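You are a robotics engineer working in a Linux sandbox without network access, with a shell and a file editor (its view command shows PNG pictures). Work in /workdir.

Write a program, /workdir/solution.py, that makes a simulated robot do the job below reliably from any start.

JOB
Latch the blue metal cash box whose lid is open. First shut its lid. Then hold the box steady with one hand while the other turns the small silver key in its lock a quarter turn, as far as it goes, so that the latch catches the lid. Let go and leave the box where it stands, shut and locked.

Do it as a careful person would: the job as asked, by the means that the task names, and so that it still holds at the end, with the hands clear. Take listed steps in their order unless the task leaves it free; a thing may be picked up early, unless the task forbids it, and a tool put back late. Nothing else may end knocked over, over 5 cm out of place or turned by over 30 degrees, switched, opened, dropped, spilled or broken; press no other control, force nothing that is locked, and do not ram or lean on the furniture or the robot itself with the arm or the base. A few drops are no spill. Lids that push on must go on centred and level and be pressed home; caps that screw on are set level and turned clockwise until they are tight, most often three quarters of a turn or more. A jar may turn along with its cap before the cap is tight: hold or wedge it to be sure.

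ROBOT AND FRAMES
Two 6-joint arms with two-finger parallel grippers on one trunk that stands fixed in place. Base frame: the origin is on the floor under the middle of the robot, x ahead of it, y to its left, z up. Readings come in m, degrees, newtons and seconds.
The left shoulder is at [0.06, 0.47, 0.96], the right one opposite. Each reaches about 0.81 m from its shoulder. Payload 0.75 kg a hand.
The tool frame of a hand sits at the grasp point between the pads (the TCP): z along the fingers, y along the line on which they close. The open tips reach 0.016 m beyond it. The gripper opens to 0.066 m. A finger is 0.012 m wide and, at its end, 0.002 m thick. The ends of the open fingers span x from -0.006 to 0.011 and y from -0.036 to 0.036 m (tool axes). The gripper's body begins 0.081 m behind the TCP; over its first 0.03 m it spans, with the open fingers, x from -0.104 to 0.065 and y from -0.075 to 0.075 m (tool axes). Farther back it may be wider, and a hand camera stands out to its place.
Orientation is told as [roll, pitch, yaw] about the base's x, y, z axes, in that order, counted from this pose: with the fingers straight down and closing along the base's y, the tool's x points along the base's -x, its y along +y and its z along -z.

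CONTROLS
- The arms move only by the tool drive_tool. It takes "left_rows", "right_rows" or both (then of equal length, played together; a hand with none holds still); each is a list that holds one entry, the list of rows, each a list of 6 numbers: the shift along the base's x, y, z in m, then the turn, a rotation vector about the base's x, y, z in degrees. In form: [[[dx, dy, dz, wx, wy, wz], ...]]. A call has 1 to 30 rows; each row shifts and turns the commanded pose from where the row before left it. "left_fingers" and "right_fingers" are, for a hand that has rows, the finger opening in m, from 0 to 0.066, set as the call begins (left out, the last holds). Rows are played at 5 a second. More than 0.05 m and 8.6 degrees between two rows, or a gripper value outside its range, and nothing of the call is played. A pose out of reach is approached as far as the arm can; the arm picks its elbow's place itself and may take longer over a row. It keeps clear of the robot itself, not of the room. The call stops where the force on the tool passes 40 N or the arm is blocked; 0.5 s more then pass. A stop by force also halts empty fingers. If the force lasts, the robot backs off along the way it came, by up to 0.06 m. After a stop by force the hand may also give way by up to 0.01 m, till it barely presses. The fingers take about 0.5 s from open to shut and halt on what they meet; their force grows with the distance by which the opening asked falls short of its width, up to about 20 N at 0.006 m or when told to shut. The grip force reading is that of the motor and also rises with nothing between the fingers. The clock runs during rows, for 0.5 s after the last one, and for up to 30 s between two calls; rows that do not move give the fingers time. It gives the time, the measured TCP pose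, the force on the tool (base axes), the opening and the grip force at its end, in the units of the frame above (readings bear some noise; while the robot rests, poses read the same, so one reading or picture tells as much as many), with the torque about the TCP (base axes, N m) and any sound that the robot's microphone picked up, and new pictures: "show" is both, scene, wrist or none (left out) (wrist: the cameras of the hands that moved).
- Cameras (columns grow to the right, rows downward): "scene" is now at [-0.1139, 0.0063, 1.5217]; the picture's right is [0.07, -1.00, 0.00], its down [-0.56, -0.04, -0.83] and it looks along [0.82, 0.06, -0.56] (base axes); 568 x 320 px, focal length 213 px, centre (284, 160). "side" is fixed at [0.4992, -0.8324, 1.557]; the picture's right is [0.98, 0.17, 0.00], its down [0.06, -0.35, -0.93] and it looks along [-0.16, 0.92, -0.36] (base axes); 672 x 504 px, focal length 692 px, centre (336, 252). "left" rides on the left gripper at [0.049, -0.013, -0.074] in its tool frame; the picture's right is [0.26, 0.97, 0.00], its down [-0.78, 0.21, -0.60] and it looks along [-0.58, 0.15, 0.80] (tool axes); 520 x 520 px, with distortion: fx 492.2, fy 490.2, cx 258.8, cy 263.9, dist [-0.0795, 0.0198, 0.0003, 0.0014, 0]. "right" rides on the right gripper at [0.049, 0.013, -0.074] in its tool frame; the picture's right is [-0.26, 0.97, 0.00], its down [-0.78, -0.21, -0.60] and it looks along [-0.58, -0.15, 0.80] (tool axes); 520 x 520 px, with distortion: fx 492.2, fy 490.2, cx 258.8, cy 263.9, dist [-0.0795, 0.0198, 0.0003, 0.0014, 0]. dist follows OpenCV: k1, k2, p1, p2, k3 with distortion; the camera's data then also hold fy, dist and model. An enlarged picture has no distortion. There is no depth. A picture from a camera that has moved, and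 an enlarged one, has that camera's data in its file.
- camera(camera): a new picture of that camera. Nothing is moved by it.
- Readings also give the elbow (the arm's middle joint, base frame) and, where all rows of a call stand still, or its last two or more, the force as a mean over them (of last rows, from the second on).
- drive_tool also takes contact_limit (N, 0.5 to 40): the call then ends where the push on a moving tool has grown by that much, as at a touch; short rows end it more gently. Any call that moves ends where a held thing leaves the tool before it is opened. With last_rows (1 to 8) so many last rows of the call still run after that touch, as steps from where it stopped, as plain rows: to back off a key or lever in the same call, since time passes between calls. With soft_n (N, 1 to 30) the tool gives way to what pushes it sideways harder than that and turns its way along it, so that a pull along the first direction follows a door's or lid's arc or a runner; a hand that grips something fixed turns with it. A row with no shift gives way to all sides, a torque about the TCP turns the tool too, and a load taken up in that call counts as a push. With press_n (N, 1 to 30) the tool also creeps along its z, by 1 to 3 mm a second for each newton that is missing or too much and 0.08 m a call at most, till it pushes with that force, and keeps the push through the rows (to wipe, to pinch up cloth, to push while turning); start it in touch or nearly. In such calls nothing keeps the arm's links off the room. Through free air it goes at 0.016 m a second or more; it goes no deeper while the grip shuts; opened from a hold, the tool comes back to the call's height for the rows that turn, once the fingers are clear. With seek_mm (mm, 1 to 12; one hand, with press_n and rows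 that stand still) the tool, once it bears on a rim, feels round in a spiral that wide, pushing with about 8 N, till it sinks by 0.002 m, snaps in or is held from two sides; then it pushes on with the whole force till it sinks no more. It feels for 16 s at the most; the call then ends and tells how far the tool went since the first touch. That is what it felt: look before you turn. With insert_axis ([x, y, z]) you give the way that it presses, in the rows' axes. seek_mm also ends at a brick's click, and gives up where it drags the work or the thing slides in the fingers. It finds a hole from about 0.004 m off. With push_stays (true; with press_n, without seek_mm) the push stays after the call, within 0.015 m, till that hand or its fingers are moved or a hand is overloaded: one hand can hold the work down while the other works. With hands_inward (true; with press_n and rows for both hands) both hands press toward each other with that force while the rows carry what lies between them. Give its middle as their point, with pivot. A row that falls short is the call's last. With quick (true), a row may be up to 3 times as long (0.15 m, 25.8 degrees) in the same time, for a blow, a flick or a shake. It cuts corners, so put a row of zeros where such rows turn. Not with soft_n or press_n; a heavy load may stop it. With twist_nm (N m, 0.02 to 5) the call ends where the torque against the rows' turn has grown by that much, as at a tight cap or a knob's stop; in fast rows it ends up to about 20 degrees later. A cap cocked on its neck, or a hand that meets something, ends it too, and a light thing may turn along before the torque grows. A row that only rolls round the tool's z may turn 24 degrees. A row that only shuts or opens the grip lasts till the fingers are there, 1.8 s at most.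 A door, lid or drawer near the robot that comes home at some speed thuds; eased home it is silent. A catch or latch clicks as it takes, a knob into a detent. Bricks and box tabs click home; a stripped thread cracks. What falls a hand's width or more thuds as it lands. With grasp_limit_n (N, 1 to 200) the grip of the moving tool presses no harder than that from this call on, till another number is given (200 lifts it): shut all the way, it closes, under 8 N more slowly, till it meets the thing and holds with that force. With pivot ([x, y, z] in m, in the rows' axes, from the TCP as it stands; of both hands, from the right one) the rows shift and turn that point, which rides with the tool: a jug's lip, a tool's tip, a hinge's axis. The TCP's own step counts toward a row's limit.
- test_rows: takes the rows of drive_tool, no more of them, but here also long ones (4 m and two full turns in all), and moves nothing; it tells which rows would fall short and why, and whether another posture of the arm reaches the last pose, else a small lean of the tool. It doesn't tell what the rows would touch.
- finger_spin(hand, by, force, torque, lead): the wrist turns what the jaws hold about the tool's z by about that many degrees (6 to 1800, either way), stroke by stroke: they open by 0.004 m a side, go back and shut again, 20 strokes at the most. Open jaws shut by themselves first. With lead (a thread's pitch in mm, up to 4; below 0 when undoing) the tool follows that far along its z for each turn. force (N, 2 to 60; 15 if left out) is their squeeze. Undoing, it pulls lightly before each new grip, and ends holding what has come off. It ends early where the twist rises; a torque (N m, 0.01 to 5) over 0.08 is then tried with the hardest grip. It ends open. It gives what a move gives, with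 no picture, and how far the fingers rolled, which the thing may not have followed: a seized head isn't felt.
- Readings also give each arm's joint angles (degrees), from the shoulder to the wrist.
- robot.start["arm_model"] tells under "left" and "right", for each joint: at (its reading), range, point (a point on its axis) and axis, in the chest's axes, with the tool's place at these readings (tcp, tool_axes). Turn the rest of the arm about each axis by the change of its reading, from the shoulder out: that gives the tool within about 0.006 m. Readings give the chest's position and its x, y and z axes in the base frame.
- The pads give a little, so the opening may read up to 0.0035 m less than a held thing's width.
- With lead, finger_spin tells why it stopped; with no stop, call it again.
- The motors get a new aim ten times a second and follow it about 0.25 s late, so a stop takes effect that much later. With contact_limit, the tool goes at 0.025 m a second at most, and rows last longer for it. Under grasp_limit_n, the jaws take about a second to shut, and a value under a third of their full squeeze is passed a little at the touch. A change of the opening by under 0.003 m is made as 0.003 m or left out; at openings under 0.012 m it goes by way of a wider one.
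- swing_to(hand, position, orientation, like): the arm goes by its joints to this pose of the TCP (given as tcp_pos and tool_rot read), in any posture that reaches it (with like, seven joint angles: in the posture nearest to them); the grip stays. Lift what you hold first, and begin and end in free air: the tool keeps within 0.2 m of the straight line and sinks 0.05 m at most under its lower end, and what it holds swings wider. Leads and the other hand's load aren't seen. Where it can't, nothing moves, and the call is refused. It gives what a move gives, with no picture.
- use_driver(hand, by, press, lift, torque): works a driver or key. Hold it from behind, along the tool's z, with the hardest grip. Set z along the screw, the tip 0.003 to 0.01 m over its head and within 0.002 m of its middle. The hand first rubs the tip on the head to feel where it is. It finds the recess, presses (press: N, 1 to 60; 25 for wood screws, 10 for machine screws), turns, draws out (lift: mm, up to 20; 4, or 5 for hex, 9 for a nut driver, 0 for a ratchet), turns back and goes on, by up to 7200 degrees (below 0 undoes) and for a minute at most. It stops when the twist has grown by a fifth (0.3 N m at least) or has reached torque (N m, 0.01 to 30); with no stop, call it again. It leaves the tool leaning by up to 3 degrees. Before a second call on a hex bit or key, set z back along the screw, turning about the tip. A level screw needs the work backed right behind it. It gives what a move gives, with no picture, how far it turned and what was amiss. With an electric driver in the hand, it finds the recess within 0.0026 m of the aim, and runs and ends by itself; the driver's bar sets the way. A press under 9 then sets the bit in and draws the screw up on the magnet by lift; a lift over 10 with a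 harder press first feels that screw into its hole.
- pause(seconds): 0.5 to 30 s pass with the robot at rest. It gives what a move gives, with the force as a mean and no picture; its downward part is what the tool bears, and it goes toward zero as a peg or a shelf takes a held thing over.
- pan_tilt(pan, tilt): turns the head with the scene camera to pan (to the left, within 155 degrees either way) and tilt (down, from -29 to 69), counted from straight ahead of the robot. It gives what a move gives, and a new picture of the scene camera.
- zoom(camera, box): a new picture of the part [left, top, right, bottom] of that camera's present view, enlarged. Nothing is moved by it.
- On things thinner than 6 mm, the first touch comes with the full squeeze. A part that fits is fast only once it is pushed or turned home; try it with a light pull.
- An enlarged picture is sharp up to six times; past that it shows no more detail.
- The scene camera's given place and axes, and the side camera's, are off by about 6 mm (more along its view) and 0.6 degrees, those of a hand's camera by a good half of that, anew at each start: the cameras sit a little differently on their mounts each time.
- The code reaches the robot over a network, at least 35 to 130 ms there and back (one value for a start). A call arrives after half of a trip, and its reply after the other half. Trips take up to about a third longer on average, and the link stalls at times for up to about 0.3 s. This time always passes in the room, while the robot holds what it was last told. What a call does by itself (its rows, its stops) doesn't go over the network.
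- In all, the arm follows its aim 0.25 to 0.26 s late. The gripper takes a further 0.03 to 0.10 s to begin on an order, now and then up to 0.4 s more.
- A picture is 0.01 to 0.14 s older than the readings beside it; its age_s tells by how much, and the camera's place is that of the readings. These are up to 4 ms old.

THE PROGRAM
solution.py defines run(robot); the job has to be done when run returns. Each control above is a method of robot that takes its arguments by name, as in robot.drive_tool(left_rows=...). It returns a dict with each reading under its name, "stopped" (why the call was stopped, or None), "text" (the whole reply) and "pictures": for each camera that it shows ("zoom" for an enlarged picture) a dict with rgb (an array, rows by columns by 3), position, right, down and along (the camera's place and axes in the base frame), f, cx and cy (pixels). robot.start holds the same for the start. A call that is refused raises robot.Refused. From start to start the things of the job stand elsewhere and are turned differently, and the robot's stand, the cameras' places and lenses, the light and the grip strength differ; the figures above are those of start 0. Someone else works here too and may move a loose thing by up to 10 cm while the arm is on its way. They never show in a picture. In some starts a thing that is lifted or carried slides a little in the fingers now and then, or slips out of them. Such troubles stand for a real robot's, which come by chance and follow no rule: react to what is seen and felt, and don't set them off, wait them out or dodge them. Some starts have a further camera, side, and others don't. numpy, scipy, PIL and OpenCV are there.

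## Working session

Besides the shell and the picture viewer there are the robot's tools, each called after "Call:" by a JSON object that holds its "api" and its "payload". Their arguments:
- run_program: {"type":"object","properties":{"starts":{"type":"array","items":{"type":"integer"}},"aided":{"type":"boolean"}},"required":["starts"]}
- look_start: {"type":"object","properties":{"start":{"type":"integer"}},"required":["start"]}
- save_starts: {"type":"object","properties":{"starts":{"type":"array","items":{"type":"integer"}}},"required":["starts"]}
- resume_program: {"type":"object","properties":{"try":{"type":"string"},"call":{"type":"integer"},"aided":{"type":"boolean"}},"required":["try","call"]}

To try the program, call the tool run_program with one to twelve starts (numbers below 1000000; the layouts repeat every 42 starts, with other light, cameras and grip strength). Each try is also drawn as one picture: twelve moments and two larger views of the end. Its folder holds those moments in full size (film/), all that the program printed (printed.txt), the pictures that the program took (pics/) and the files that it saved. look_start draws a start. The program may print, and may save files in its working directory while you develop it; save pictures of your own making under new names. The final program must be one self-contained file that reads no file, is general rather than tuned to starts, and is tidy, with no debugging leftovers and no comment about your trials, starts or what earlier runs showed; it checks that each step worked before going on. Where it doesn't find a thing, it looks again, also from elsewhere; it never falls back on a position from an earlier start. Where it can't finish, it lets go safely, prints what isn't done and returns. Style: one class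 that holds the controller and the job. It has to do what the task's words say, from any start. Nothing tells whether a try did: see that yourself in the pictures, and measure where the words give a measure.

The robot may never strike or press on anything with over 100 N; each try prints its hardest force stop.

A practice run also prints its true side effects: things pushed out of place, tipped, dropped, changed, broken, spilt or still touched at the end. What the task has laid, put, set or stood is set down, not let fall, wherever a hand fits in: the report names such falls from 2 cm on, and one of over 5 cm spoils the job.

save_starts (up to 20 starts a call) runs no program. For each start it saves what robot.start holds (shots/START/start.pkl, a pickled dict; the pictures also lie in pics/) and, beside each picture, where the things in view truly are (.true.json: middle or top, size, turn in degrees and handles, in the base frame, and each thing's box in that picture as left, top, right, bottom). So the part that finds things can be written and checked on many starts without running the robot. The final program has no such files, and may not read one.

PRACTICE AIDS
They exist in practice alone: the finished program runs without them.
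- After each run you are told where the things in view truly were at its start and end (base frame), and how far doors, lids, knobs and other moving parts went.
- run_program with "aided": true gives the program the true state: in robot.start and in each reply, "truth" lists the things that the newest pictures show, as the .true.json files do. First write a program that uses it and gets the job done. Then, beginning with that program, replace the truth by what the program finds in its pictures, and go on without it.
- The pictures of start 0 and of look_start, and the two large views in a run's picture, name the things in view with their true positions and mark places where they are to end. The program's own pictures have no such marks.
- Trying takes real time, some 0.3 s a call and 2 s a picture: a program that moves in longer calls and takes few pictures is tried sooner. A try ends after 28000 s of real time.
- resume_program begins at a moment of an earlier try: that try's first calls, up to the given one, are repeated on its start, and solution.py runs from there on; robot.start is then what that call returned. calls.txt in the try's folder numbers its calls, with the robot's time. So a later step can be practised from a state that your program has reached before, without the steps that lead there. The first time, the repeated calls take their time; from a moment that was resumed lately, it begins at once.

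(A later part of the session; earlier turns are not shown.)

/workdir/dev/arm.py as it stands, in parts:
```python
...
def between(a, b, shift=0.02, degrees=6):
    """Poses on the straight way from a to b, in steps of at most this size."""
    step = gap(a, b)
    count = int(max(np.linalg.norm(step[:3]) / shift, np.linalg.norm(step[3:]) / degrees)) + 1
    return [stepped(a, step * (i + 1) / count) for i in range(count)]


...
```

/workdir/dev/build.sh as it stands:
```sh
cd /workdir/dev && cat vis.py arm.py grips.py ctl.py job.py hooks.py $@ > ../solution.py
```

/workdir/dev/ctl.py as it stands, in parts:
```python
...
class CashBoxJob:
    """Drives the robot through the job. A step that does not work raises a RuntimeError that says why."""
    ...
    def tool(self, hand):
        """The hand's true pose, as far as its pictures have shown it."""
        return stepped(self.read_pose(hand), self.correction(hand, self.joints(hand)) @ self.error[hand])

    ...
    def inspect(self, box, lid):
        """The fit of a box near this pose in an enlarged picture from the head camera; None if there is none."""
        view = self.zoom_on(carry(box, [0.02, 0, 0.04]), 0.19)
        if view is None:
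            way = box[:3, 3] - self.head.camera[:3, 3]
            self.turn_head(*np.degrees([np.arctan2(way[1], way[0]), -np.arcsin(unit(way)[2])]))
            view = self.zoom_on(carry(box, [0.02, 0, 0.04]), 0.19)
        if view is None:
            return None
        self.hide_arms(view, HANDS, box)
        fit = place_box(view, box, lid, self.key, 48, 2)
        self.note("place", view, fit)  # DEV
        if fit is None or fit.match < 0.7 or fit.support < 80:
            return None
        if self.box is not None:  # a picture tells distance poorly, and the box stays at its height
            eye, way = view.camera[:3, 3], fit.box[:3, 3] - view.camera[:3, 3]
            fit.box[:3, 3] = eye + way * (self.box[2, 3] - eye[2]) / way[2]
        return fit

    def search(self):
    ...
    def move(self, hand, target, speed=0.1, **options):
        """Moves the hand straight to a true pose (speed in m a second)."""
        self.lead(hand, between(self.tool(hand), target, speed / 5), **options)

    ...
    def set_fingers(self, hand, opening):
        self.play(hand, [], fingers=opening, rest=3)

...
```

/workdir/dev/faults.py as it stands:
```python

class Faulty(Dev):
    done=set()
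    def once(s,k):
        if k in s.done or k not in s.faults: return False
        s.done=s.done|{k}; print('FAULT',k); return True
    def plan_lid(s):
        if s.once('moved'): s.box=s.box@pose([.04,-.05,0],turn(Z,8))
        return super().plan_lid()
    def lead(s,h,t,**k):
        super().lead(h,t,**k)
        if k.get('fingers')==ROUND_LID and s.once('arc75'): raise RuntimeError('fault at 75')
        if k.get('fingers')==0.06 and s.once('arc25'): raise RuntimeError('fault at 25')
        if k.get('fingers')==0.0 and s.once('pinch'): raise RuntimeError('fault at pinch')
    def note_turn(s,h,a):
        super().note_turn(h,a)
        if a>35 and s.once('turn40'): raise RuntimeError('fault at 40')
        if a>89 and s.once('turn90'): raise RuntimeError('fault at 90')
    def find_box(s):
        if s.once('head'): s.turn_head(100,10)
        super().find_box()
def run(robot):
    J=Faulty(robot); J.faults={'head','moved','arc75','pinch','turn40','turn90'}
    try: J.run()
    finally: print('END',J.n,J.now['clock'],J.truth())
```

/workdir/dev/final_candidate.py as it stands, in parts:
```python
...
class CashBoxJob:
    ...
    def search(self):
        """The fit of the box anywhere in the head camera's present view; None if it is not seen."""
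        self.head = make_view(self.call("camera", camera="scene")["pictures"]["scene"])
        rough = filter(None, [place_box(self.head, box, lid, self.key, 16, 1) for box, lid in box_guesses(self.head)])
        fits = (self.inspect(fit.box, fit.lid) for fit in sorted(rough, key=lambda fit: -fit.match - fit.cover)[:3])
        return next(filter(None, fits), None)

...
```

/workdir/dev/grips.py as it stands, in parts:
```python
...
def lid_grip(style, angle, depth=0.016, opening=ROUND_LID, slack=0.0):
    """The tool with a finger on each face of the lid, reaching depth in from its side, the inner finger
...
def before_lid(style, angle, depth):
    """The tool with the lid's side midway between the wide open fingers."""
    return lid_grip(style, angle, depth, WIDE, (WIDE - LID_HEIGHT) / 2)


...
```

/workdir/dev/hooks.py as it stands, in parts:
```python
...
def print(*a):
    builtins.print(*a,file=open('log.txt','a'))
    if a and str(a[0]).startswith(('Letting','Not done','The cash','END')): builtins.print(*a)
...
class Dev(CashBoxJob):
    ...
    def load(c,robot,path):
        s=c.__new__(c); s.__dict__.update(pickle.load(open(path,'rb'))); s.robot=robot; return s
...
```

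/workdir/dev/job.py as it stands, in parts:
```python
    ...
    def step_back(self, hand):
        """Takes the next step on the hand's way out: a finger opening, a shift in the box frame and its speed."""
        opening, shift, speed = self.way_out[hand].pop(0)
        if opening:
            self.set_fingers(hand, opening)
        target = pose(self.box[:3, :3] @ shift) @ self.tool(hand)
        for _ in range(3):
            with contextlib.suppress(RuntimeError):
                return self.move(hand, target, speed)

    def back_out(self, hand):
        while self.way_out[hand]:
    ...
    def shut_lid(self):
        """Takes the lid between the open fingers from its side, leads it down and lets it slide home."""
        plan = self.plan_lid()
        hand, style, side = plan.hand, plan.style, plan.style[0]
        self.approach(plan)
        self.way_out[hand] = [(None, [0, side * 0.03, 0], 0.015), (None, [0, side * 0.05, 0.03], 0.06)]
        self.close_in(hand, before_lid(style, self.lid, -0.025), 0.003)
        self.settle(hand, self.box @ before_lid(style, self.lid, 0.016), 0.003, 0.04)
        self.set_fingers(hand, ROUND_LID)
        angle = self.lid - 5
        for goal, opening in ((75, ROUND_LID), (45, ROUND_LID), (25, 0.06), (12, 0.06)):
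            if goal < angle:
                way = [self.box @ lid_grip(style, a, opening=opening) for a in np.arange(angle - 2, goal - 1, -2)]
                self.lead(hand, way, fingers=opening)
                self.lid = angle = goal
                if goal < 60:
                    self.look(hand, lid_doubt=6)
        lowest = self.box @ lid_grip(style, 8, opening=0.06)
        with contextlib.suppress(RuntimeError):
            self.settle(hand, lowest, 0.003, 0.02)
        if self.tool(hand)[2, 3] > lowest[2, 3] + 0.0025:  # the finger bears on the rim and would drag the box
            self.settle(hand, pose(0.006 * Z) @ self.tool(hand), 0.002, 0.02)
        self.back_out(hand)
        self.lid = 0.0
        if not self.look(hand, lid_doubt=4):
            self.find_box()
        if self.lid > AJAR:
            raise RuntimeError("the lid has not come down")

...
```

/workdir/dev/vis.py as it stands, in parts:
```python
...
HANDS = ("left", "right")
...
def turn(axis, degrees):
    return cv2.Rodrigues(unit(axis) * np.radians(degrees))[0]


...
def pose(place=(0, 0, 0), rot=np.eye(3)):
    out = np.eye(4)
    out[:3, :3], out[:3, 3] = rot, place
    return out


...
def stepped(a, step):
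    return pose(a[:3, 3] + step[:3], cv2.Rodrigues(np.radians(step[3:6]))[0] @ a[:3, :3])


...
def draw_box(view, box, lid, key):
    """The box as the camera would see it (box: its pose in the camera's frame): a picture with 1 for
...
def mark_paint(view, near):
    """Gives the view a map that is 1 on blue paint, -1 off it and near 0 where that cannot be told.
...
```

View /workdir/dev/m_fault.png

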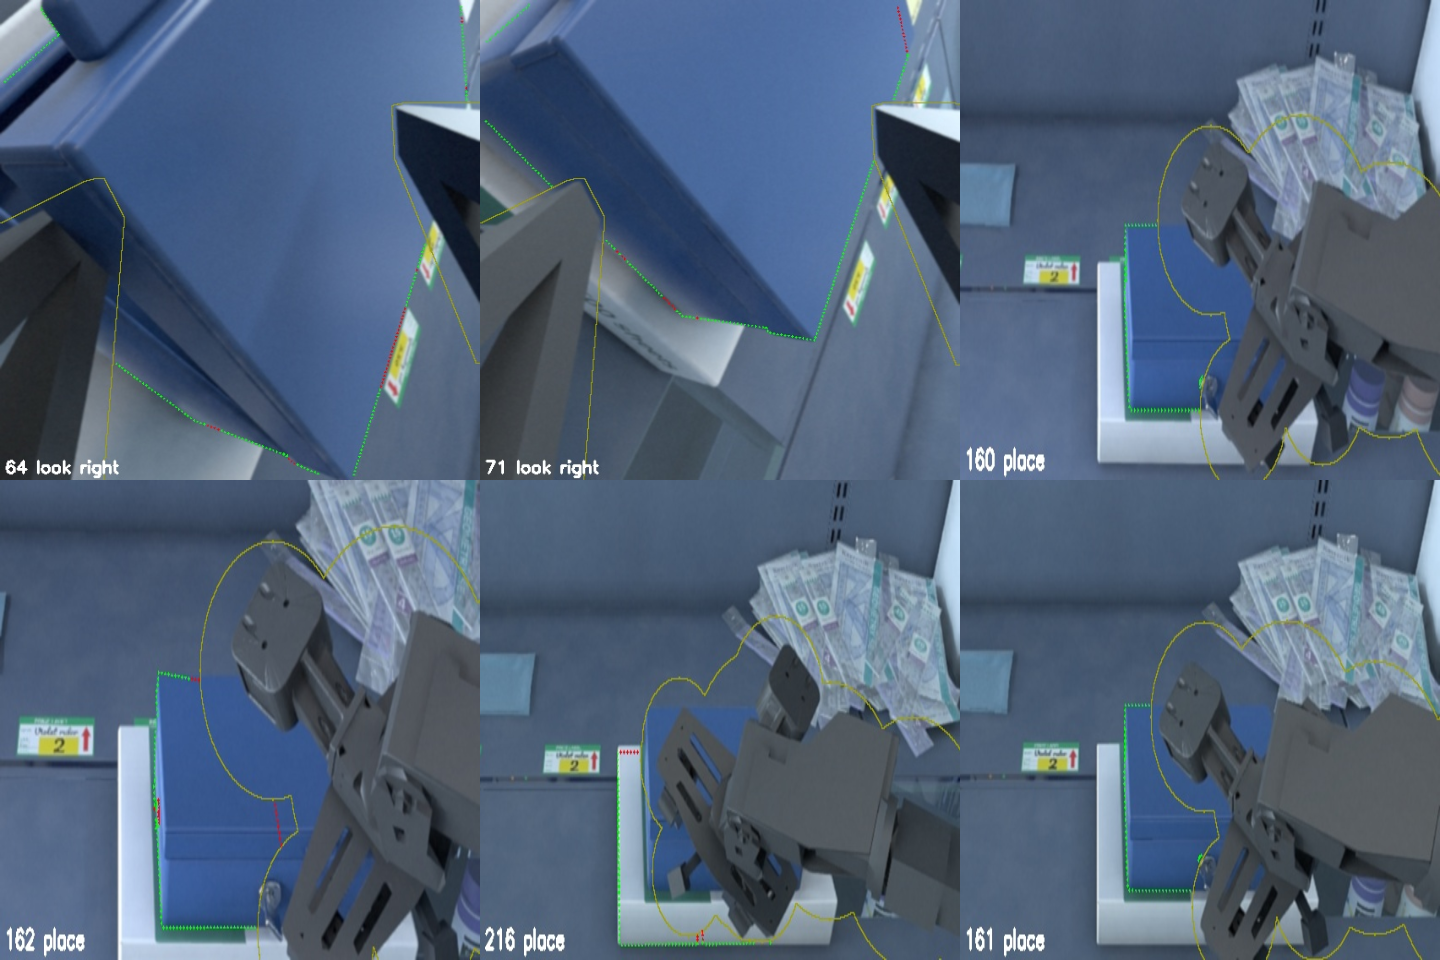

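```bash
cd /workdir/dev; cat > t40.py <<'E'
import glob,pickle,re,sys,numpy as np,ast
np.set_printoptions(precision=1,suppress=True,linewidth=200)
rows=[]
for d in sorted(sum((glob.glob(f'/workdir/runs/{p}_*') for p in sys.argv[1:]),[])):
    try: log=open(d+'/log.txt').read().splitlines()
    except: continue
    mv=[]
    with open(d+'/moves.pkl','rb') as f:
        while True:
            try: mv.append(pickle.load(f))
            except EOFError: break
    idx=[i for i,l in enumerate(log) if 'thud' in l]
    if not idx: print(d[14:],'no thud'); continue
    i=idx[0]; n=int(re.search(r'call (\d+)',log[i]).group(1))
    st=[l for l in log[:i] if l.startswith('settle')][-1]
    ns=int(re.search(r' n (\d+)',st).group(1)); e=ast.literal_eval(re.search(r"'err', (\[.*?\])",st).group(1))
    zin=float(re.search(r'inbox \[(.*?)\]',st).group(1).split()[2])
    tr=lambda l: ast.literal_eval(l[l.index('{'):])
    b=[l for l in log[:i] if ' look ' in l and '{' in l][-1]; a=[l for l in log[i:] if ' look ' in l and '{' in l][0]
    mvd=np.linalg.norm(np.subtract(tr(a)['box'][:2],tr(b)['box'][:2]))*1e3
    m=[x for x in mv if x['n']==ns+1]
    plan=[l for l in log[:i] if l.startswith('PLAN')][-1]
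    style=re.search(r'\(.*?\)',plan).group(0)
    w=re.search(r' w (\S+)',st).group(1)
    sink=m[0]['err'][2]*1e3 if m else np.nan
    print(f'{d[14:]:13s} {style:14s} settle ez {e[2]:5.1f} slide ez {sink:5.1f} sum {e[2]+sink:5.1f} thud at +{n-ns} moved {mvd:4.0f} lid true {tr(b)["lid"]} est {re.search(r"lid (\S+) key",b).group(1)}')
E
python3 t40.py 016 017 018 019 020 021
```

```text
016_start1    (1, -12, 0)    settle ez  -1.1 slide ez   1.9 sum   0.8 thud at +1 moved    0 lid true 10.5 est 10.1
016_start10   (1, -12, 0)    settle ez  -0.0 slide ez   0.4 sum   0.4 thud at +1 moved    0 lid true 10.2 est 10.3
016_start12   (-1, -12, 0)   settle ez   0.6 slide ez   0.8 sum   1.4 thud at +2 moved    1 lid true 13.0 est 10.0
016_start13   (1, -12, 0)    settle ez  -0.9 slide ez   2.3 sum   1.4 thud at +1 moved    0 lid true 9.8 est 10.2
016_start14   (-1, -35, 0)   settle ez  -0.9 slide ez   4.5 sum   3.6 thud at +1 moved    0 lid true 8.8 est 9.7
016_start4    (-1, -45, 12)  settle ez   0.4 slide ez   3.6 sum   4.0 thud at +1 moved    0 lid true 9.7 est 10.4
016_start8    (1, -25, 12)   settle ez   0.0 slide ez   4.2 sum   4.2 thud at +1 moved    1 lid true 10.4 est 10.6
016_start9    (1, -12, 0)    settle ez  -0.5 slide ez   3.4 sum   2.9 thud at +1 moved    0 lid true 11.0 est 11.1
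017_start11   (-1, 15, 12)   settle ez  -1.1 slide ez   1.3 sum   0.2 thud at +1 moved    1 lid true 10.6 est 11.0
017_start16   (1, 0, 12)     settle ez   0.2 slide ez   3.7 sum   3.9 thud at +1 moved    1 lid true 11.0 est 12.0
017_start17   (-1, -25, 0)   settle ez   0.4 slide ez   4.1 sum   4.5 thud at +1 moved    0 lid true 9.9 est 9.9
018_start18   (1, -12, 0)    settle ez  -0.8 slide ez   3.3 sum   2.5 thud at +1 moved    0 lid true 11.3 est 11.4
018_start20   (-1, -25, 0)   settle ez  -0.4 slide ez   3.0 sum   2.6 thud at +1 moved    0 lid true 10.3 est 10.7
018_start21   (1, -12, 0)    settle ez  -1.0 slide ez   2.7 sum   1.7 thud at +1 moved    0 lid true 11.7 est 10.3
018_start22   (-1, -35, 12)  settle ez  -0.1 slide ez   4.7 sum   4.6 thud at +1 moved    0 lid true 10.2 est 11.8
018_start23   (1, -25, 12)   settle ez  -0.3 slide ez   3.1 sum   2.8 thud at +1 moved    3 lid true 11.0 est 11.4
018_start24   (1, -12, 0)    settle ez  -0.0 slide ez   2.5 sum   2.5 thud at +1 moved    0 lid true 11.5 est 11.1
018_start25   (-1, -35, 0)   settle ez  -0.9 slide ez   3.6 sum   2.7 thud at +1 moved    1 lid true 10.1 est 11.6
018_start28   (1, -45, 12)   settle ez   0.5 slide ez   3.1 sum   3.6 thud at +1 moved    1 lid true 10.2 est 11.1
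018_start29   (1, -12, 0)    settle ez  -2.0 slide ez   4.0 sum   2.0 thud at +1 moved    0 lid true 11.5 est 10.6Traceback (most recent call last):
  File "/workdir/dev/t40.py", line 23, in <module>
    style=re.search(r'\(.*?\)',plan).group(0)
          ^^^^^^^^^^^^^^^^^^^^^^^^^^^^^^^^
AttributeError: 'NoneType' object has no attribute 'group'
```

```bash
cd /workdir/dev; sed -i "s/style=re.search(r'\\\\(.\*?\\\\)',plan).group(0)/style=(re.search(r'\\\\(.*?\\\\)',plan) or [''])[0]/" t40.py; grep -n "style=" t40.py; python3 t40.py 018 019 020 021 | tail -32
```

```text
23:    style=(re.search(r'\(.*?\)',plan) or [''])[0]
018_start22   (-1, -35, 12)  settle ez  -0.1 slide ez   4.7 sum   4.6 thud at +1 moved    0 lid true 10.2 est 11.8
018_start23   (1, -25, 12)   settle ez  -0.3 slide ez   3.1 sum   2.8 thud at +1 moved    3 lid true 11.0 est 11.4
018_start24   (1, -12, 0)    settle ez  -0.0 slide ez   2.5 sum   2.5 thud at +1 moved    0 lid true 11.5 est 11.1
018_start25   (-1, -35, 0)   settle ez  -0.9 slide ez   3.6 sum   2.7 thud at +1 moved    1 lid true 10.1 est 11.6
018_start28   (1, -45, 12)   settle ez   0.5 slide ez   3.1 sum   3.6 thud at +1 moved    1 lid true 10.2 est 11.1
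018_start29   (1, -12, 0)    settle ez  -2.0 slide ez   4.0 sum   2.0 thud at +1 moved    0 lid true 11.5 est 10.6
018_start30                  settle ez   4.3 slide ez   0.4 sum   4.7 thud at +7 moved    0 lid true 6.8 est 1.6
019_start12   (-1, 0, 12)    settle ez  -0.4 slide ez   3.3 sum   2.9 thud at +1 moved    0 lid true 10.0 est 11.4
019_start30   (1, -12, 0)    settle ez  -0.7 slide ez   4.4 sum   3.7 thud at +1 moved    0 lid true 10.2 est 11.6
019_start32   (-1, -35, 0)   settle ez  -1.0 slide ez   5.0 sum   4.0 thud at +1 moved    1 lid true 5.6 est 3.6
019_start33   (1, -12, 12)   settle ez   0.0 slide ez   3.6 sum   3.6 thud at +1 moved    0 lid true 10.8 est 11.1
019_start34   (1, 0, 12)     settle ez   0.2 slide ez   3.8 sum   4.0 thud at +1 moved    2 lid true 11.3 est 10.5
019_start35   (-1, -12, 0)   settle ez  -0.7 slide ez   3.9 sum   3.2 thud at +1 moved    1 lid true 12.2 est 11.4
019_start36   (1, -12, 0)    settle ez  -1.2 slide ez   3.3 sum   2.1 thud at +1 moved    0 lid true 11.7 est 10.0
019_start37   (1, -35, 12)   settle ez  -0.4 slide ez   4.5 sum   4.1 thud at +1 moved    1 lid true 10.2 est 10.9
019_start38   (1, -12, 0)    settle ez  -0.6 slide ez   2.5 sum   1.9 thud at +1 moved    0 lid true 10.8 est 10.4
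019_start39   (1, -25, 12)   settle ez   0.3 slide ez   4.2 sum   4.5 thud at +1 moved    1 lid true 10.8 est 11.1
019_start40   (-1, -12, 0)   settle ez  -0.5 slide ez   3.1 sum   2.6 thud at +1 moved    0 lid true 10.7 est 10.0
019_start41   (-1, -12, 0)   settle ez   0.4 slide ez   4.9 sum   5.3 thud at +1 moved    1 lid true 6.4 est 3.6
020_start30   (1, -12, 0)    settle ez  -1.6 slide ez   4.4 sum   2.8 thud at +1 moved    1 lid true 10.2 est 11.8
020_start422  (-1, 15, -15)  settle ez  -1.9 slide ez   6.9 sum   5.0 thud at +1 moved    0 lid true 11.0 est 10.8
020_start425  (-1, -45, 12)  settle ez   0.0 slide ez   4.3 sum   4.3 thud at +1 moved    0 lid true 10.3 est 11.3
020_start426  (-1, 15, -15)  settle ez   0.2 slide ez   5.4 sum   5.6 thud at +1 moved    0 lid true 9.4 est 9.7
020_start431  (-1, 15, -15)  settle ez  -2.9 slide ez   8.8 sum   5.9 thud at +1 moved    0 lid true 8.4 est 8.1
020_start435  (-1, -45, 12)  settle ez  -1.3 slide ez   5.8 sum   4.5 thud at +1 moved    1 lid true 10.3 est 11.7
020_start439  (-1, 0, -15)   settle ez   2.1 slide ez   5.4 sum   7.5 thud at +1 moved    2 lid true 6.9 est 6.5
020_start446  (-1, -45, 12)  settle ez  -0.9 slide ez   2.4 sum   1.5 thud at +1 moved    1 lid true 10.6 est 11.4
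020_start450  (1, -12, 0)    settle ez  -1.0 slide ez   4.9 sum   3.9 thud at +1 moved    1 lid true 9.8 est 10.5
020_start451  (-1, 0, -15)   settle ez  -2.5 slide ez   7.2 sum   4.7 thud at +1 moved    0 lid true 4.7 est 5.8
021_start425  (-1, -35, 12)  settle ez  -0.1 slide ez   4.1 sum   4.0 thud at +1 moved    0 lid true 9.4 est 11.1
021_start431  (-1, 15, 12)   settle ez  -0.8 slide ez  -3.3 sum  -4.1 thud at +2 moved   33 lid true 9.4 est 10.3
021_start435  (-1, -35, 12)  settle ez   0.3 slide ez   4.0 sum   4.3 thud at +1 moved    0 lid true 9.5 est 10.9
```

```bash
cd /workdir/dev; cat > t41.py <<'E'
import pickle,sys,numpy as np
np.set_printoptions(precision=2,suppress=True,linewidth=220)
def show(d,lo,hi):
    print(d)
    with open(f'/workdir/runs/{d}/moves.pkl','rb') as f:
        while True:
            try: m=pickle.load(f)
            except EOFError: break
            if lo<=m['n']<=hi: print(m['n'],'dq',m['j1']-m['j0'],'lead',m['lead1'],'err',None if m['err'] is None else m['err']*[1e3,1e3,1e3,1,1,1],m['F'])
show('021_start431',61,70)
import re
for d in ('020_start431','020_start425','020_start30','019_start36'):
    n=int(re.search(r'call (\d+).*thud',open(f'/workdir/runs/{d}/log.txt').read()).group(1)); show(d,n-4,n)
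E
python3 t41.py
```

```text
021_start431
61 dq [  6.5   1.1  -1.3 -31.8  -1.   14.2] lead [ 0.23 -0.25 -0.67 -0.83 -0.3   1.03] err [ 0.5  -0.53 -1.31 -0.09 -0.09  0.21] [-4.9, -6.5, 1.3]
63 dq [  4.7   1.8   1.5 -27.   -1.   17.8] lead [ 0.3  -0.45  0.15 -1.37 -0.6   1.38] err [ 0.4  -0.56 -2.98 -0.32  0.56 -0.15] [-0.4, -3.0, 2.7]
65 dq [  1.9   0.7   1.6 -15.   -0.9  11.4] lead [ 0.25 -0.23 -0.39 -0.28 -0.31  0.28] err [-0.45 -0.78 -3.24 -0.16 -0.02 -0.13] [0.4, -1.0, 4.1]
66 dq [ 0.   0.1  0.   0.5  0.  -0.5] lead [ 0.14 -0.34 -0.93  0.75  0.23 -0.71] err [-1.06 -0.08 -3.84 -0.27  0.15  0.  ] [-3.6, -6.4, -1.8]
67 dq [ 0.   0.  -0.4  1.8  0.5 -2. ] lead [-0.11 -0.44 -0.97 -0.41 -0.15  0.62] err [-1.27 -0.07 -3.05 -0.57  0.44  0.26] [-11.0, -13.2, -6.0]
68 dq [ 0.   0.  -0.1 -1.4 -0.1  2. ] lead [-0.12 -0.5  -1.01 -0.03 -0.2  -0.16] err [ 0.25 -0.28 -0.84  0.17  0.2  -0.33] [-7.9, -8.9, -1.4]
69 dq [ 0.1 -4.9  7.7 -4.8 -2.   4.9] lead [ 0.05 -1.93  0.45  0.24 -0.27 -0.07] err [ 3.19  0.31 -3.3  -0.36 -0.01 -0.18] [12.3, 13.1, 2.2]
70 dq [  0.5 -10.3   8.2   3.3   2.4  -2.9] lead [ 0.18 -2.2   0.2  -0.22  0.14 -0.1 ] err [ 0.05 -0.47 -4.62 -0.07  0.67 -0.21] [10.5, 11.4, -0.4]
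020_start431
23 dq [ 2.  -0.5  1.6 -5.1 -5.   1. ] lead [ 0.18 -2.56  0.16 -0.21 -0.57 -0.28] err [ 1.09  0.73 -5.53 -0.29  0.54 -0.2 ] [15.6, 10.6, 1.1]
24 dq [ 0.  -0.1  0.1  0.2  0.  -0.5] lead [ 0.11 -3.05  0.19  0.43 -0.5  -0.49] err [ 0.29  0.63 -5.22 -0.44  0.29  0.  ] [16.1, 13.2, -2.0]
25 dq [ 0.  -0.3  0.1 -0.4  0.   0.1] lead [-0.02 -3.27  0.21  1.18 -0.39 -0.8 ] err [-0.2   0.33 -2.93 -0.55 -0.11  0.09] [10.8, 8.5, -6.7]
26 dq [-0.2 -6.1  7.8  5.9 -1.2 -6.1] lead [-0.26 -2.55  0.17 -0.11 -0.02 -0.11] err [-1.34  1.86  8.81  1.13 -0.54 -0.14] [13.6, 10.4, 0.6]
020_start425
20 dq [  1.7  -7.9  13.6  -1.6 -10.2 -15.5] lead [ 0.24 -2.83  0.52  0.83 -0.46 -0.29] err [-1.71 -0.57 -2.02 -0.74 -0.12  0.27] [23.0, 1.9, 1.6]
22 dq [ 0.2 -2.5  6.3  2.7 -5.6 -7.5] lead [ 0.48 -2.53  0.12  0.85 -0.33  0.03] err [-0.31 -2.3   0.05 -0.08 -0.22 -0.16] [20.5, 0.3, 0.1]
23 dq [-4.  -1.1  1.1  0.3  3.1 -2.1] lead [-0.12 -2.1   0.01  0.3   0.24 -0.32] err [-0.27  1.03  4.29  0.54 -0.13 -0.37] [19.8, 2.9, 1.3]
020_start30
22 dq [  1.9  -6.6   8.8  -4.6  -8.4 -11.8] lead [ 0.23 -2.99  0.78  0.62 -0.66 -0.46] err [-0.15  1.68 -0.51  0.7  -0.3  -0.26] [21.3, -4.7, 0.2]
24 dq [ 1.  -3.1  6.7  1.  -6.9 -7.5] lead [ 0.43 -2.77  0.3   0.81 -0.32  0.01] err [ 0.2   2.23 -1.59  0.32 -0.42  0.17] [20.8, -3.7, -0.6]
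25 dq [-4.  -2.1  2.4  0.1  3.1 -2. ] lead [-0.19 -2.2   0.03  0.2   0.32 -0.46] err [-1.15 -1.22  4.36 -0.58  0.13  0.44] [17.6, -6.8, -0.2]
019_start36
20 dq [  2.   -5.4   7.8  -3.6  -7.8 -11.7] lead [ 0.11 -2.62  0.63  0.73 -0.55 -0.58] err [-0.56  1.11 -1.96  0.8  -0.13 -0.2 ] [17.4, -4.0, 0.4]
22 dq [ 0.5 -2.3  4.3  0.5 -4.5 -5.9] lead [ 0.07 -2.48  0.52  1.26 -0.19 -0.76] err [ 0.22  0.9  -1.19  0.56 -0.24  0.21] [17.7, -3.2, 0.8]
23 dq [-4.2 -1.8  2.3  0.7  3.3 -3. ] lead [-0.19 -2.15  0.1   0.1   0.34 -0.27] err [-0.87 -2.21  3.31 -1.07 -0.14  0.17] [16.2, -4.9, -0.3]
```

```bash
cd /workdir/dev; cat > t42.py <<'E'
import glob,pickle,re,sys,numpy as np,ast,cv2
from types import SimpleNamespace
exec(open('vis.py').read())
good=[];bad=[]
for d in sorted(sum((glob.glob(f'/workdir/runs/{p}_*') for p in sys.argv[1:]),[])):
    z0=None
    for l in open(d+'/log.txt'):
        m=re.match(r'\s+(\d+) place (\S+) (\d+) \[(.*?)\] yaw (\S+) lid (\S+) (\{.*)',l)
        if not m: continue
        n=int(m[1]); match=float(m[2]); sup=int(m[3]); p=np.array(m[4].split(),float); yaw=float(m[5]); tr=ast.literal_eval(m[7])
        if 'box' not in tr or match<0.7: continue
        f=pickle.load(open(f'{d}/fit_{n:03d}.pkl','rb'))
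        rgb=f['rgb'].astype(np.float32)
        v=SimpleNamespace(rgb=rgb,blue=np.log((rgb[...,2]+8)/(rgb[...,1]+8)),f=f['f'],centre=f['centre'],size=np.array(rgb.shape[1::-1]),hidden=f['hidden'])
        drawn=draw_box(v,*f['state'])[0]
        mark_paint(v,cv2.dilate(drawn,np.ones((96,96),np.uint8))>0)
        ins=(drawn==1)&(v.hidden==0)
        cover=v.paint[drawn==1].sum()/(np.maximum(v.paint,0).sum()+1)
        ok=np.linalg.norm(p[:2]-tr['box'][:2])<0.035 and abs(yaw-90-tr['box'][3])<8
        if z0 is None and ok: z0=p[2]
        row=(d[14:],n,match,sup,round(float(cover),2),round(float(v.paint[ins].mean()),2),round(float(ins.sum()/(drawn==1).sum()),2),round((p[2]-(z0 or p[2]))*1e3,1))
        (good if ok else bad).append(row)
a=np.array([r[2:] for r in good]); print(len(a),'match sup cover inside visible dz'); print(np.percentile(a,[0,1,5,50,95,99,100],axis=0).round(2))
for r in sorted(good,key=lambda r:r[4])[:5]+sorted(good,key=lambda r:r[5])[:5]+sorted(good,key=lambda r:-abs(r[7]))[:5]: print('g',r)
for r in bad: print('BAD',r)
E
python3 -c "
import numpy as np; np.set_printoptions(suppress=True)
import sys; sys.argv=['x','019','020','021']; exec(open('t42.py').read())"
```

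```text
264 match sup cover inside visible dz
[[  0.85  66.     0.92   0.87   0.36  -3.9 ]
 [  0.87  80.63   0.93   0.88   0.44  -2.74]
 [  0.88  94.75   0.94   0.88   0.56  -1.7 ]
 [  0.95 149.     0.97   0.94   0.95   0.  ]
 [  1.   291.55   0.98   0.96   1.     1.9 ]
 [  1.   299.37   0.99   0.96   1.     4.27]
 [  1.   308.     0.99   0.96   1.     5.5 ]]
g ('021_start425', 123, 0.95, 106, 0.92, 0.94, 0.65, np.float64(-0.6))
g ('019_start34', 34, 0.99, 86, 0.93, 0.95, 0.45, np.float64(-1.4))
g ('020_start426', 50, 0.89, 127, 0.93, 0.93, 0.86, np.float64(0.1))
g ('020_start446', 44, 0.98, 119, 0.93, 0.92, 0.67, np.float64(5.5))
g ('021_start425', 78, 0.95, 104, 0.93, 0.93, 0.66, np.float64(-0.7))
g ('020_start439', 2, 0.89, 275, 0.97, 0.87, 1.0, np.float64(0.0))
g ('020_start439', 7, 0.87, 249, 0.97, 0.87, 0.96, np.float64(0.9))
g ('020_start439', 10, 0.89, 270, 0.97, 0.87, 1.0, np.float64(0.2))
g ('020_start422', 2, 0.9, 282, 0.97, 0.88, 1.0, np.float64(0.0))
g ('020_start422', 7, 0.9, 278, 0.98, 0.88, 1.0, np.float64(0.4))
g ('020_start446', 44, 0.98, 119, 0.93, 0.92, 0.67, np.float64(5.5))
g ('020_start446', 37, 0.99, 157, 0.94, 0.92, 0.82, np.float64(5.3))
g ('020_start446', 40, 0.97, 117, 0.95, 0.93, 0.74, np.float64(4.9))
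g ('020_start446', 82, 0.95, 189, 0.95, 0.93, 1.0, np.float64(3.9))
g ('021_start435', 38, 0.94, 284, 0.97, 0.95, 1.0, np.float64(-3.9))
BAD ('021_start425', 162, 0.81, 87, 0.93, 0.92, 0.77, np.float64(-181.2))
BAD ('021_start425', 164, 0.75, 76, 0.96, 0.94, 0.73, np.float64(-154.7))
BAD ('021_start425', 169, 0.76, 79, 0.95, 0.94, 0.73, np.float64(-155.3))
BAD ('021_start425', 171, 0.76, 78, 0.94, 0.92, 0.77, np.float64(-175.3))
BAD ('021_start425', 185, 0.74, 89, 0.91, 0.9, 0.75, np.float64(-212.3))
BAD ('021_start435', 216, 0.93, 93, -0.03, -0.42, 0.27, np.float64(-20.4))
```

```bash
cd /workdir/dev; python3 - <<'E'
def sub(f,a,b):
    s=open(f).read(); assert s.count(a)==1,(f,a,s.count(a)); open(f,'w').write(s.replace(a,b))
sub('ctl.py','''        if fit is None or fit.match < 0.7 or fit.support < 80:
            return None
        if self.box is not None:  # a picture tells distance poorly, and the box stays at its height
            eye, way = view.camera[:3, 3], fit.box[:3, 3] - view.camera[:3, 3]
            fit.box[:3, 3] = eye + way * (self.box[2, 3] - eye[2]) / way[2]
        return fit
''','''        if fit is None or fit.match < 0.7 or fit.cover < 0.4 or fit.support < (100 if self.box is None else 60):
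            return None
        if self.box is not None:  # a picture tells distance poorly, and the box stays at its height
            if abs(fit.box[2, 3] - self.box[2, 3]) > 0.02:
                return None
            eye, way = view.camera[:3, 3], fit.box[:3, 3] - view.camera[:3, 3]
            fit.box[:3, 3] = eye + way * (self.box[2, 3] - eye[2]) / way[2]
        return fit
''')
sub('job.py','''        """Takes the next step on the hand's way out: a finger opening, a shift in the box frame and its speed."""
        opening, shift, speed = self.way_out[hand].pop(0)
        if opening:
            self.set_fingers(hand, opening)
        target = pose(self.box[:3, :3] @ shift) @ self.tool(hand)
        for _ in range(3):
            with contextlib.suppress(RuntimeError):
                return self.move(hand, target, speed)
''','''        """Takes the next step on the hand's way out: a finger opening, a shift in the box frame and its speed.
        It goes in short moves, each of which makes up for what friction did to the one before."""
        opening, shift, speed = self.way_out[hand].pop(0)
        if opening:
            self.set_fingers(hand, opening)
        start = self.tool(hand)
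        for target in between(start, pose(self.box[:3, :3] @ shift) @ start, 0.6 * speed):
            with contextlib.suppress(RuntimeError):
                self.move(hand, target, speed)
''')
sub('job.py','''[(None, [0, side * 0.03, 0], 0.015), (None''','''[(None, [0, side * 0.03, 0.004], 0.012), (None''')
E
cat > t43.py <<'E'
import pickle,sys,numpy as np,json,time
src=''.join(open(f).read() for f in 'vis.py arm.py grips.py ctl.py job.py'.split())
exec(src)
class R:
    class Refused(Exception): pass
for n in map(int,sys.argv[1:]):
    r=R(); r.start=pickle.load(open(f'/workdir/shots/{n}/start.pkl','rb'))
    J=CashBoxJob(r)
    import glob
    tr=json.load(open(glob.glob(f'/workdir/shots/{n}/**/*scene.true.json',recursive=True)[0]))
    tr=tr if isinstance(tr,list) else tr['things']
    b=[x for x in tr if x['name']=='cash box'][0]
    base=pose([b['centre'][0],b['centre'][1],1.02],turn(Z,b['yaw']+90))
    out=[]
    for d in ([0,0,0,0],[.02,0,0,0],[.03,0,0,0],[.02,-.02,0,2],[.02,.02,0,-2],[.02,0,.02,0],[.02,0,-.02,0],[-.02,0,0,0]):
        J.box=stepped(base,np.r_[d[:3],0,0,d[3]]); res=[]
        for lid,f in ((105,J.plan_lid),(0,J.plan_locking)):
            J.lid=lid
            try:
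                p=f(); res.append(round(p.cost) if lid else round(p[0].cost+p[1].cost))
            except RuntimeError: res.append('NO')
        out.append(res)
    print(n,b['centre'],b['yaw'],out,flush=True)
E
time python3 t43.py 5 15 26 2 6 19
```

```text
5 [0.549, -0.15, 0.994] -90.0 [[20, 41], [42, 51], [61, 57], [66, 67], [30, 36], [56, 58], [32, 44], [13, 34]]
15 [0.557, -0.15, 0.994] -90.0 [[27, 44], [56, 56], [109, 63], [118, 76], [40, 38], [89, 64], [42, 46], [15, 38]]
26 [0.56, -0.109, 0.994] -90.0 [[34, 31], [76, 34], ['NO', 36], ['NO', 43], [52, 29], ['NO', 36], [54, 35], [18, 25]]
2 [0.578, -0.002, 0.994] -135.0 [[14, 19], [11, 21], [10, 21], [7, 21], [12, 24], [9, 24], [13, 18], [15, 15]]
6 [0.515, -0.065, 0.994] -135.0 [[15, 12], [13, 14], [11, 14], [7, 13], [18, 13], [10, 17], [14, 12], [17, 12]]
19 [0.612, -0.039, 0.994] -135.0 [[7, 22], [7, 24], [7, 26], [7, 26], [9, 24], [7, 29], [7, 21], [8, 19]]
real	0m41.633s
user	0m41.466s
sys	0m0.772s
```

```bash
cd /workdir/dev; cat > t44.py <<'E'
import pickle,sys,numpy as np,json,time,glob
src=''.join(open(f).read() for f in 'vis.py arm.py grips.py ctl.py job.py'.split())
exec(src)
np.set_printoptions(precision=0,suppress=True,linewidth=200)
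class R:
    class Refused(Exception): pass
n=26
r=R(); r.start=pickle.load(open(f'/workdir/shots/{n}/start.pkl','rb'))
J=CashBoxJob(r)
base=pose([.56,-.109,1.02]); J.lid=105
for d in ([0,0,0,0],[.02,0,0,0],[.03,0,0,0],[.02,-.02,0,2],[.02,0,.02,0],[.03,0,.03,0]):
    J.box=stepped(base,np.r_[d[:3],0,0,d[3]]); plans=[]
    for hand, side in zip(HANDS, (1, -1)):
        for style in itertools.product([side], (-55,-45, -35, -25, -12, 0, 15), (-15, 0, 12, 25,37)):
            path = [(before_lid(style, J.lid, -0.06), J.lid)]
            path += [(lid_grip(style, angle), angle) for angle in np.linspace(J.lid, 6, 11)]
            plans += J.plan(hand, path, (abs(style[1]) + abs(style[2] - 6)) / 6, style)
    print(d,[(p.style,round(p.cost),round(p.chain[:,2].min())) for p in sorted(plans,key=lambda p:p.cost)[:5]])
E
python3 t44.py
```

```text
[0, 0, 0, 0] [((-1, -45, 12), 34, 42), ((-1, -55, 12), 38, 42), ((-1, -55, 25), 41, 41), ((-1, -35, 0), 46, 40), ((-1, -45, 0), 48, 40)]
[0.02, 0, 0, 0] [((-1, -45, 12), 76, 24), ((-1, -55, 12), 78, 24), ((-1, -55, 25), 85, 21), ((-1, -35, 0), 118, 17), ((-1, -55, 25), 118, 21)]
[0.03, 0, 0, 0] []
[0.02, -0.02, 0, 2] []
[0.02, 0, 0.02, 0] []
[0.03, 0, 0.03, 0] []
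```

```bash
cd /workdir/dev; sed -i "s/J.faults={.*}/J.faults={'arc75','turn40','turn90'}/" faults.py; sh build.sh faults.py; tail -3 ../solution.py
```

```text
    J=Faulty(robot); J.faults={'arc75','turn40','turn90'}
    try: J.run()
    finally: print('END',J.n,J.now['clock'],J.truth())
```

Call:
{"api": "run_program", "payload": {"starts": [425,431,435,422], "aided": true}}

```text
start 425: the program ran to its end; ended at 352 s after 229 calls; force stops 0; side effects: none; picture: runs/022_start425/film.png
truly, at the start (base frame, m): cash box lid middle [0.663, -0.151, 1.092], turned to 105.0 degrees (shut 0.0, open 105.0); cash box middle [0.549, -0.15, 0.994], turned -90.0 degrees; cash box key middle [0.465, -0.146, 0.994], turned to 90.0 degrees (shut 0.0, open 90.0); sponge middle [0.35, 0.63, 0.936]; stock card middle [0.59, 0.48, 0.92], turned -90.0 degrees; rubber stamp middle [0.59, 0.61, 0.959], turned -90.0 degrees; unsealed ruler middle [0.39, 0.765, 0.921], turned -93.0 degrees; pen test card middle [0.59, 0.31, 0.92], turned -87.0 degrees; unsealed ruler middle [0.39, 0.82, 0.921], turned -86.0 degrees
truly, at the end (base frame, m): cash box lid middle [0.547, -0.148, 1.037], turned to -0.0 degrees (shut 0.0, open 105.0); cash box middle [0.549, -0.146, 0.994], turned -90.0 degrees; cash box key middle [0.465, -0.144, 1.0], turned to 0.0 degrees (shut 0.0, open 90.0); sponge middle [0.35, 0.63, 0.936]; stock card middle [0.59, 0.48, 0.92], turned -90.0 degrees; rubber stamp middle [0.59, 0.61, 0.959], turned -90.0 degrees; unsealed ruler middle [0.39, 0.765, 0.921], turned -93.0 degrees; pen test card middle [0.59, 0.31, 0.92], turned -87.0 degrees; unsealed ruler middle [0.39, 0.82, 0.921], turned -86.0 degrees
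truly, parts that move: cash box lid turns from 0 (shut) to 105 (open) degrees: 105 at the start, -0 to 105 on the way, -0 at the end; cash box key turns from 0 (shut) to 90 (open) degrees: 90 at the start, -0 to 90 on the way, 0 at the end; hang flap turns from 0 (shut) to 150 (open) degrees: -1.8 at the start, -1.8 to -1.8 on the way, -1.8 at the end; pen button slides from 0 (shut) to 7 (open) mm: -0 at the start, -0 to -0 on the way, -0 at the end
Letting go, as fault at 75.
Letting go, as fault at 40.
Letting go, as fault at 90.
The cash box is shut and locked.
END 228 349.1 {'lid': -0.0, 'box': [0.549, -0.146, 0.994, -90.0], 'key': 0.0}

start 431: the program ran to its end; ended at 360 s after 214 calls; force stops 0; side effects: none; picture: runs/022_start431/film.png
truly, at the start (base frame, m): cash box lid middle [0.656, -0.092, 1.092], turned to 105.0 degrees (shut 0.0, open 105.0); cash box middle [0.576, -0.011, 0.994], turned -135.0 degrees; cash box key middle [0.52, 0.052, 0.994], turned to 90.0 degrees (shut 0.0, open 90.0); pen button middle [0.505, -0.674, 1.088], slid to -0.0 (shut 0.0, open 0.007); pen button middle [0.485, -0.693, 1.088], slid to -0.0 (shut 0.0, open 0.007); pen button middle [0.476, -0.702, 1.088], slid to -0.0 (shut 0.0, open 0.007); pen button middle [0.459, -0.716, 1.088], slid to -0.0 (shut 0.0, open 0.007); pen button middle [0.433, -0.732, 1.088], slid to -0.0 (shut 0.0, open 0.007); pen button middle [0.417, -0.747, 1.088], slid to -0.0 (shut 0.0, open 0.007); pen button middle [0.399, -0.759, 1.088], slid to -0.0 (shut 0.0, open 0.007); pen button middle [0.496, -0.705, 1.088], slid to -0.0 (shut 0.0, open 0.007); gel pen middle [0.505, -0.671, 1.013], turned 91.0 degrees; pen button middle [0.517, -0.693, 1.088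], slid to -0.0 (shut 0.0, open 0.007); gel pen middle [0.485, -0.688, 1.013], turned -49.0 degrees; gel pen middle [0.472, -0.699, 1.014], turned -145.0 degrees; gel pen middle [0.457, -0.715, 1.013], turned 36.0 degrees
truly, at the end (base frame, m): cash box lid middle [0.575, -0.01, 1.037], turned to -0.0 degrees (shut 0.0, open 105.0); cash box middle [0.578, -0.011, 0.994], turned -135.0 degrees; cash box key middle [0.52, 0.05, 1.0], turned to 0.0 degrees (shut 0.0, open 90.0); pen button middle [0.505, -0.674, 1.088], slid to -0.0 (shut 0.0, open 0.007); pen button middle [0.485, -0.693, 1.088], slid to -0.0 (shut 0.0, open 0.007); pen button middle [0.476, -0.702, 1.088], slid to -0.0 (shut 0.0, open 0.007); pen button middle [0.459, -0.716, 1.088], slid to -0.0 (shut 0.0, open 0.007); pen button middle [0.433, -0.732, 1.088], slid to -0.0 (shut 0.0, open 0.007); pen button middle [0.417, -0.747, 1.088], slid to -0.0 (shut 0.0, open 0.007); pen button middle [0.496, -0.705, 1.088], slid to -0.0 (shut 0.0, open 0.007); pen button middle [0.399, -0.759, 1.088], slid to -0.0 (shut 0.0, open 0.007); gel pen middle [0.505, -0.671, 1.013], turned 91.0 degrees; gel pen middle [0.485, -0.688, 1.013], turned -49.0 degrees; pen button middle [0.517, -0.693, 1.088], slid to -0.0 (shut 0.0, open 0.007); gel pen middle [0.472, -0.699, 1.014], turned -145.0 degrees; gel pen middle [0.457, -0.715, 1.013], turned 36.0 degrees
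truly, parts that move: cash box lid turns from 0 (shut) to 105 (open) degrees: 105 at the start, -0 to 105 on the way, -0 at the end; cash box key turns from 0 (shut) to 90 (open) degrees: 90 at the start, -0 to 90 on the way, 0 at the end; pen button slides from 0 (shut) to 7 (open) mm: -0 at the start, -0 to -0 on the way, -0 at the end; hang flap turns from 0 (shut) to 150 (open) degrees: -1.8 at the start, -1.8 to -1.8 on the way, -1.8 at the end
Letting go, as fault at 75.
Letting go, as fault at 40.
Letting go, as fault at 90.
The cash box is shut and locked.
END 213 357.0 {'lid': -0.0, 'box': [0.578, -0.011, 0.994, -135.0], 'key': 0.0}

start 435: the program ran to its end; ended at 377 s after 230 calls; force stops 0; side effects: none; picture: runs/022_start435/film.png
truly, at the start (base frame, m): cash box lid middle [0.671, -0.151, 1.092], turned to 105.0 degrees (shut 0.0, open 105.0); cash box middle [0.557, -0.15, 0.994], turned -90.0 degrees; cash box key middle [0.473, -0.146, 0.994], turned to 90.0 degrees (shut 0.0, open 90.0); sponge middle [0.35, 0.63, 0.936]; stock card middle [0.59, 0.48, 0.92], turned -90.0 degrees; rubber stamp middle [0.59, 0.61, 0.959], turned -90.0 degrees; pen test card middle [0.59, 0.31, 0.92], turned -87.0 degrees
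truly, at the end (base frame, m): cash box lid middle [0.554, -0.147, 1.037], turned to -0.0 degrees (shut 0.0, open 105.0); cash box middle [0.556, -0.146, 0.994], turned -90.0 degrees; cash box key middle [0.472, -0.144, 1.0], turned to 0.0 degrees (shut 0.0, open 90.0); stock card middle [0.59, 0.48, 0.92], turned -90.0 degrees; rubber stamp middle [0.59, 0.61, 0.959], turned -90.0 degrees; pen test card middle [0.59, 0.31, 0.92], turned -87.0 degrees
truly, parts that move: cash box lid turns from 0 (shut) to 105 (open) degrees: 105 at the start, -0 to 105 on the way, -0 at the end; cash box key turns from 0 (shut) to 90 (open) degrees: 90 at the start, -0 to 90 on the way, 0 at the end; hang flap turns from 0 (shut) to 150 (open) degrees: -1.8 at the start, -1.8 to -1.8 on the way, -1.8 at the end; pen button slides from 0 (shut) to 7 (open) mm: -0 at the start, -0 to -0 on the way, -0 at the end
Letting go, as fault at 75.
Letting go, as fault at 40.
Letting go, as fault at 90.
The cash box is shut and locked.
END 230 373.8 {'lid': -0.0, 'box': [0.556, -0.146, 0.994, -90.0], 'key': 0.0}

start 422: the program ran to its end; ended at 346 s after 219 calls; force stops 0; side effects: none; picture: runs/022_start422/film.png
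truly, at the start (base frame, m): cash box lid middle [0.657, -0.084, 1.092], turned to 105.0 degrees (shut 0.0, open 105.0); cash box middle [0.578, -0.002, 0.994], turned -135.0 degrees; cash box key middle [0.521, 0.06, 0.994], turned to 90.0 degrees (shut 0.0, open 90.0); pen button middle [0.433, -0.661, 1.088], slid to -0.0 (shut 0.0, open 0.007); pen button middle [0.459, -0.645, 1.088], slid to -0.0 (shut 0.0, open 0.007); pen button middle [0.417, -0.677, 1.088], slid to -0.0 (shut 0.0, open 0.007); pen button middle [0.476, -0.631, 1.088], slid to -0.0 (shut 0.0, open 0.007); pen button middle [0.399, -0.688, 1.088], slid to -0.0 (shut 0.0, open 0.007); pen button middle [0.485, -0.623, 1.088], slid to -0.0 (shut 0.0, open 0.007); pocket clip middle [0.47, -0.624, 1.055], turned to -0.0 degrees (shut 0.0, open 7.0); pen button middle [0.505, -0.604, 1.088], slid to -0.0 (shut 0.0, open 0.007); pocket clip middle [0.429, -0.665, 1.054], turned to -0.0 degrees (shut 0.0, open 7.0); pocket clip middle [0.48, -0.625, 1.054], turned to -0.0 degrees (shut 0.0, open 7.0); pen button middle [0.387, -0.706, 1.088], slid to -0.0 (shut 0.0, open 0.007); pen button middle [0.469, -0.658, 1.088], slid to -0.0 (shut 0.0, open 0.007); pen button middle [0.496, -0.634, 1.088], slid to -0.0 (shut 0.0, open 0.007)
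truly, at the end (base frame, m): cash box lid middle [0.577, -0.001, 1.037], turned to -0.0 degrees (shut 0.0, open 105.0); cash box middle [0.58, -0.001, 0.994], turned -136.0 degrees; cash box key middle [0.522, 0.06, 1.0], turned to 0.0 degrees (shut 0.0, open 90.0); pen button middle [0.433, -0.661, 1.088], slid to -0.0 (shut 0.0, open 0.007); pen button middle [0.459, -0.645, 1.088], slid to -0.0 (shut 0.0, open 0.007); pen button middle [0.476, -0.631, 1.088], slid to -0.0 (shut 0.0, open 0.007); pen button middle [0.417, -0.677, 1.088], slid to -0.0 (shut 0.0, open 0.007); pen button middle [0.485, -0.623, 1.088], slid to -0.0 (shut 0.0, open 0.007); pen button middle [0.399, -0.688, 1.088], slid to -0.0 (shut 0.0, open 0.007); pen button middle [0.505, -0.604, 1.088], slid to -0.0 (shut 0.0, open 0.007); pen button middle [0.387, -0.706, 1.088], slid to -0.0 (shut 0.0, open 0.007); pen button middle [0.469, -0.658, 1.088], slid to -0.0 (shut 0.0, open 0.007); pen button middle [0.496, -0.634, 1.088], slid to -0.0 (shut 0.0, open 0.007); pen button middle [0.489, -0.646, 1.088], slid to -0.0 (shut 0.0, open 0.007); pen button middle [0.433, -0.692, 1.088], slid to -0.0 (shut 0.0, open 0.007); pen button middle [0.452, -0.681, 1.088], slid to -0.0 (shut 0.0, open 0.007)
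truly, parts that move: cash box lid turns from 0 (shut) to 105 (open) degrees: 105 at the start, -0 to 105 on the way, -0 at the end; cash box key turns from 0 (shut) to 90 (open) degrees: 90 at the start, -0 to 90 on the way, 0 at the end; pen button slides from 0 (shut) to 7 (open) mm: -0 at the start, -0 to -0 on the way, -0 at the end; pocket clip turns from 0 (shut) to 7 (open) degrees: -0 at the start, -0 to -0 on the way, -0 at the end; pocket clip turns from 0 (shut) to 7 (open) degrees: -0 at the start, -0 to -0 on the way, -0 at the end; pocket clip turns from 0 (shut) to 7 (open) degrees: -0 at the start, -0 to -0 on the way, -0 at the end; pocket clip turns from 0 (shut) to 7 (open) degrees: -0 at the start, -0 to -0 on the way, -0 at the end; pocket clip turns from 0 (shut) to 7 (open) degrees: -0 at the start, -0 to -0 on the way, -0 at the end
Letting go, as fault at 75.
Letting go, as fault at 40.
Letting go, as fault at 90.
The cash box is shut and locked.
END 218 342.5 {'lid': -0.0, 'box': [0.58, -0.001, 0.994, -136.0], 'key': 0.0}
```

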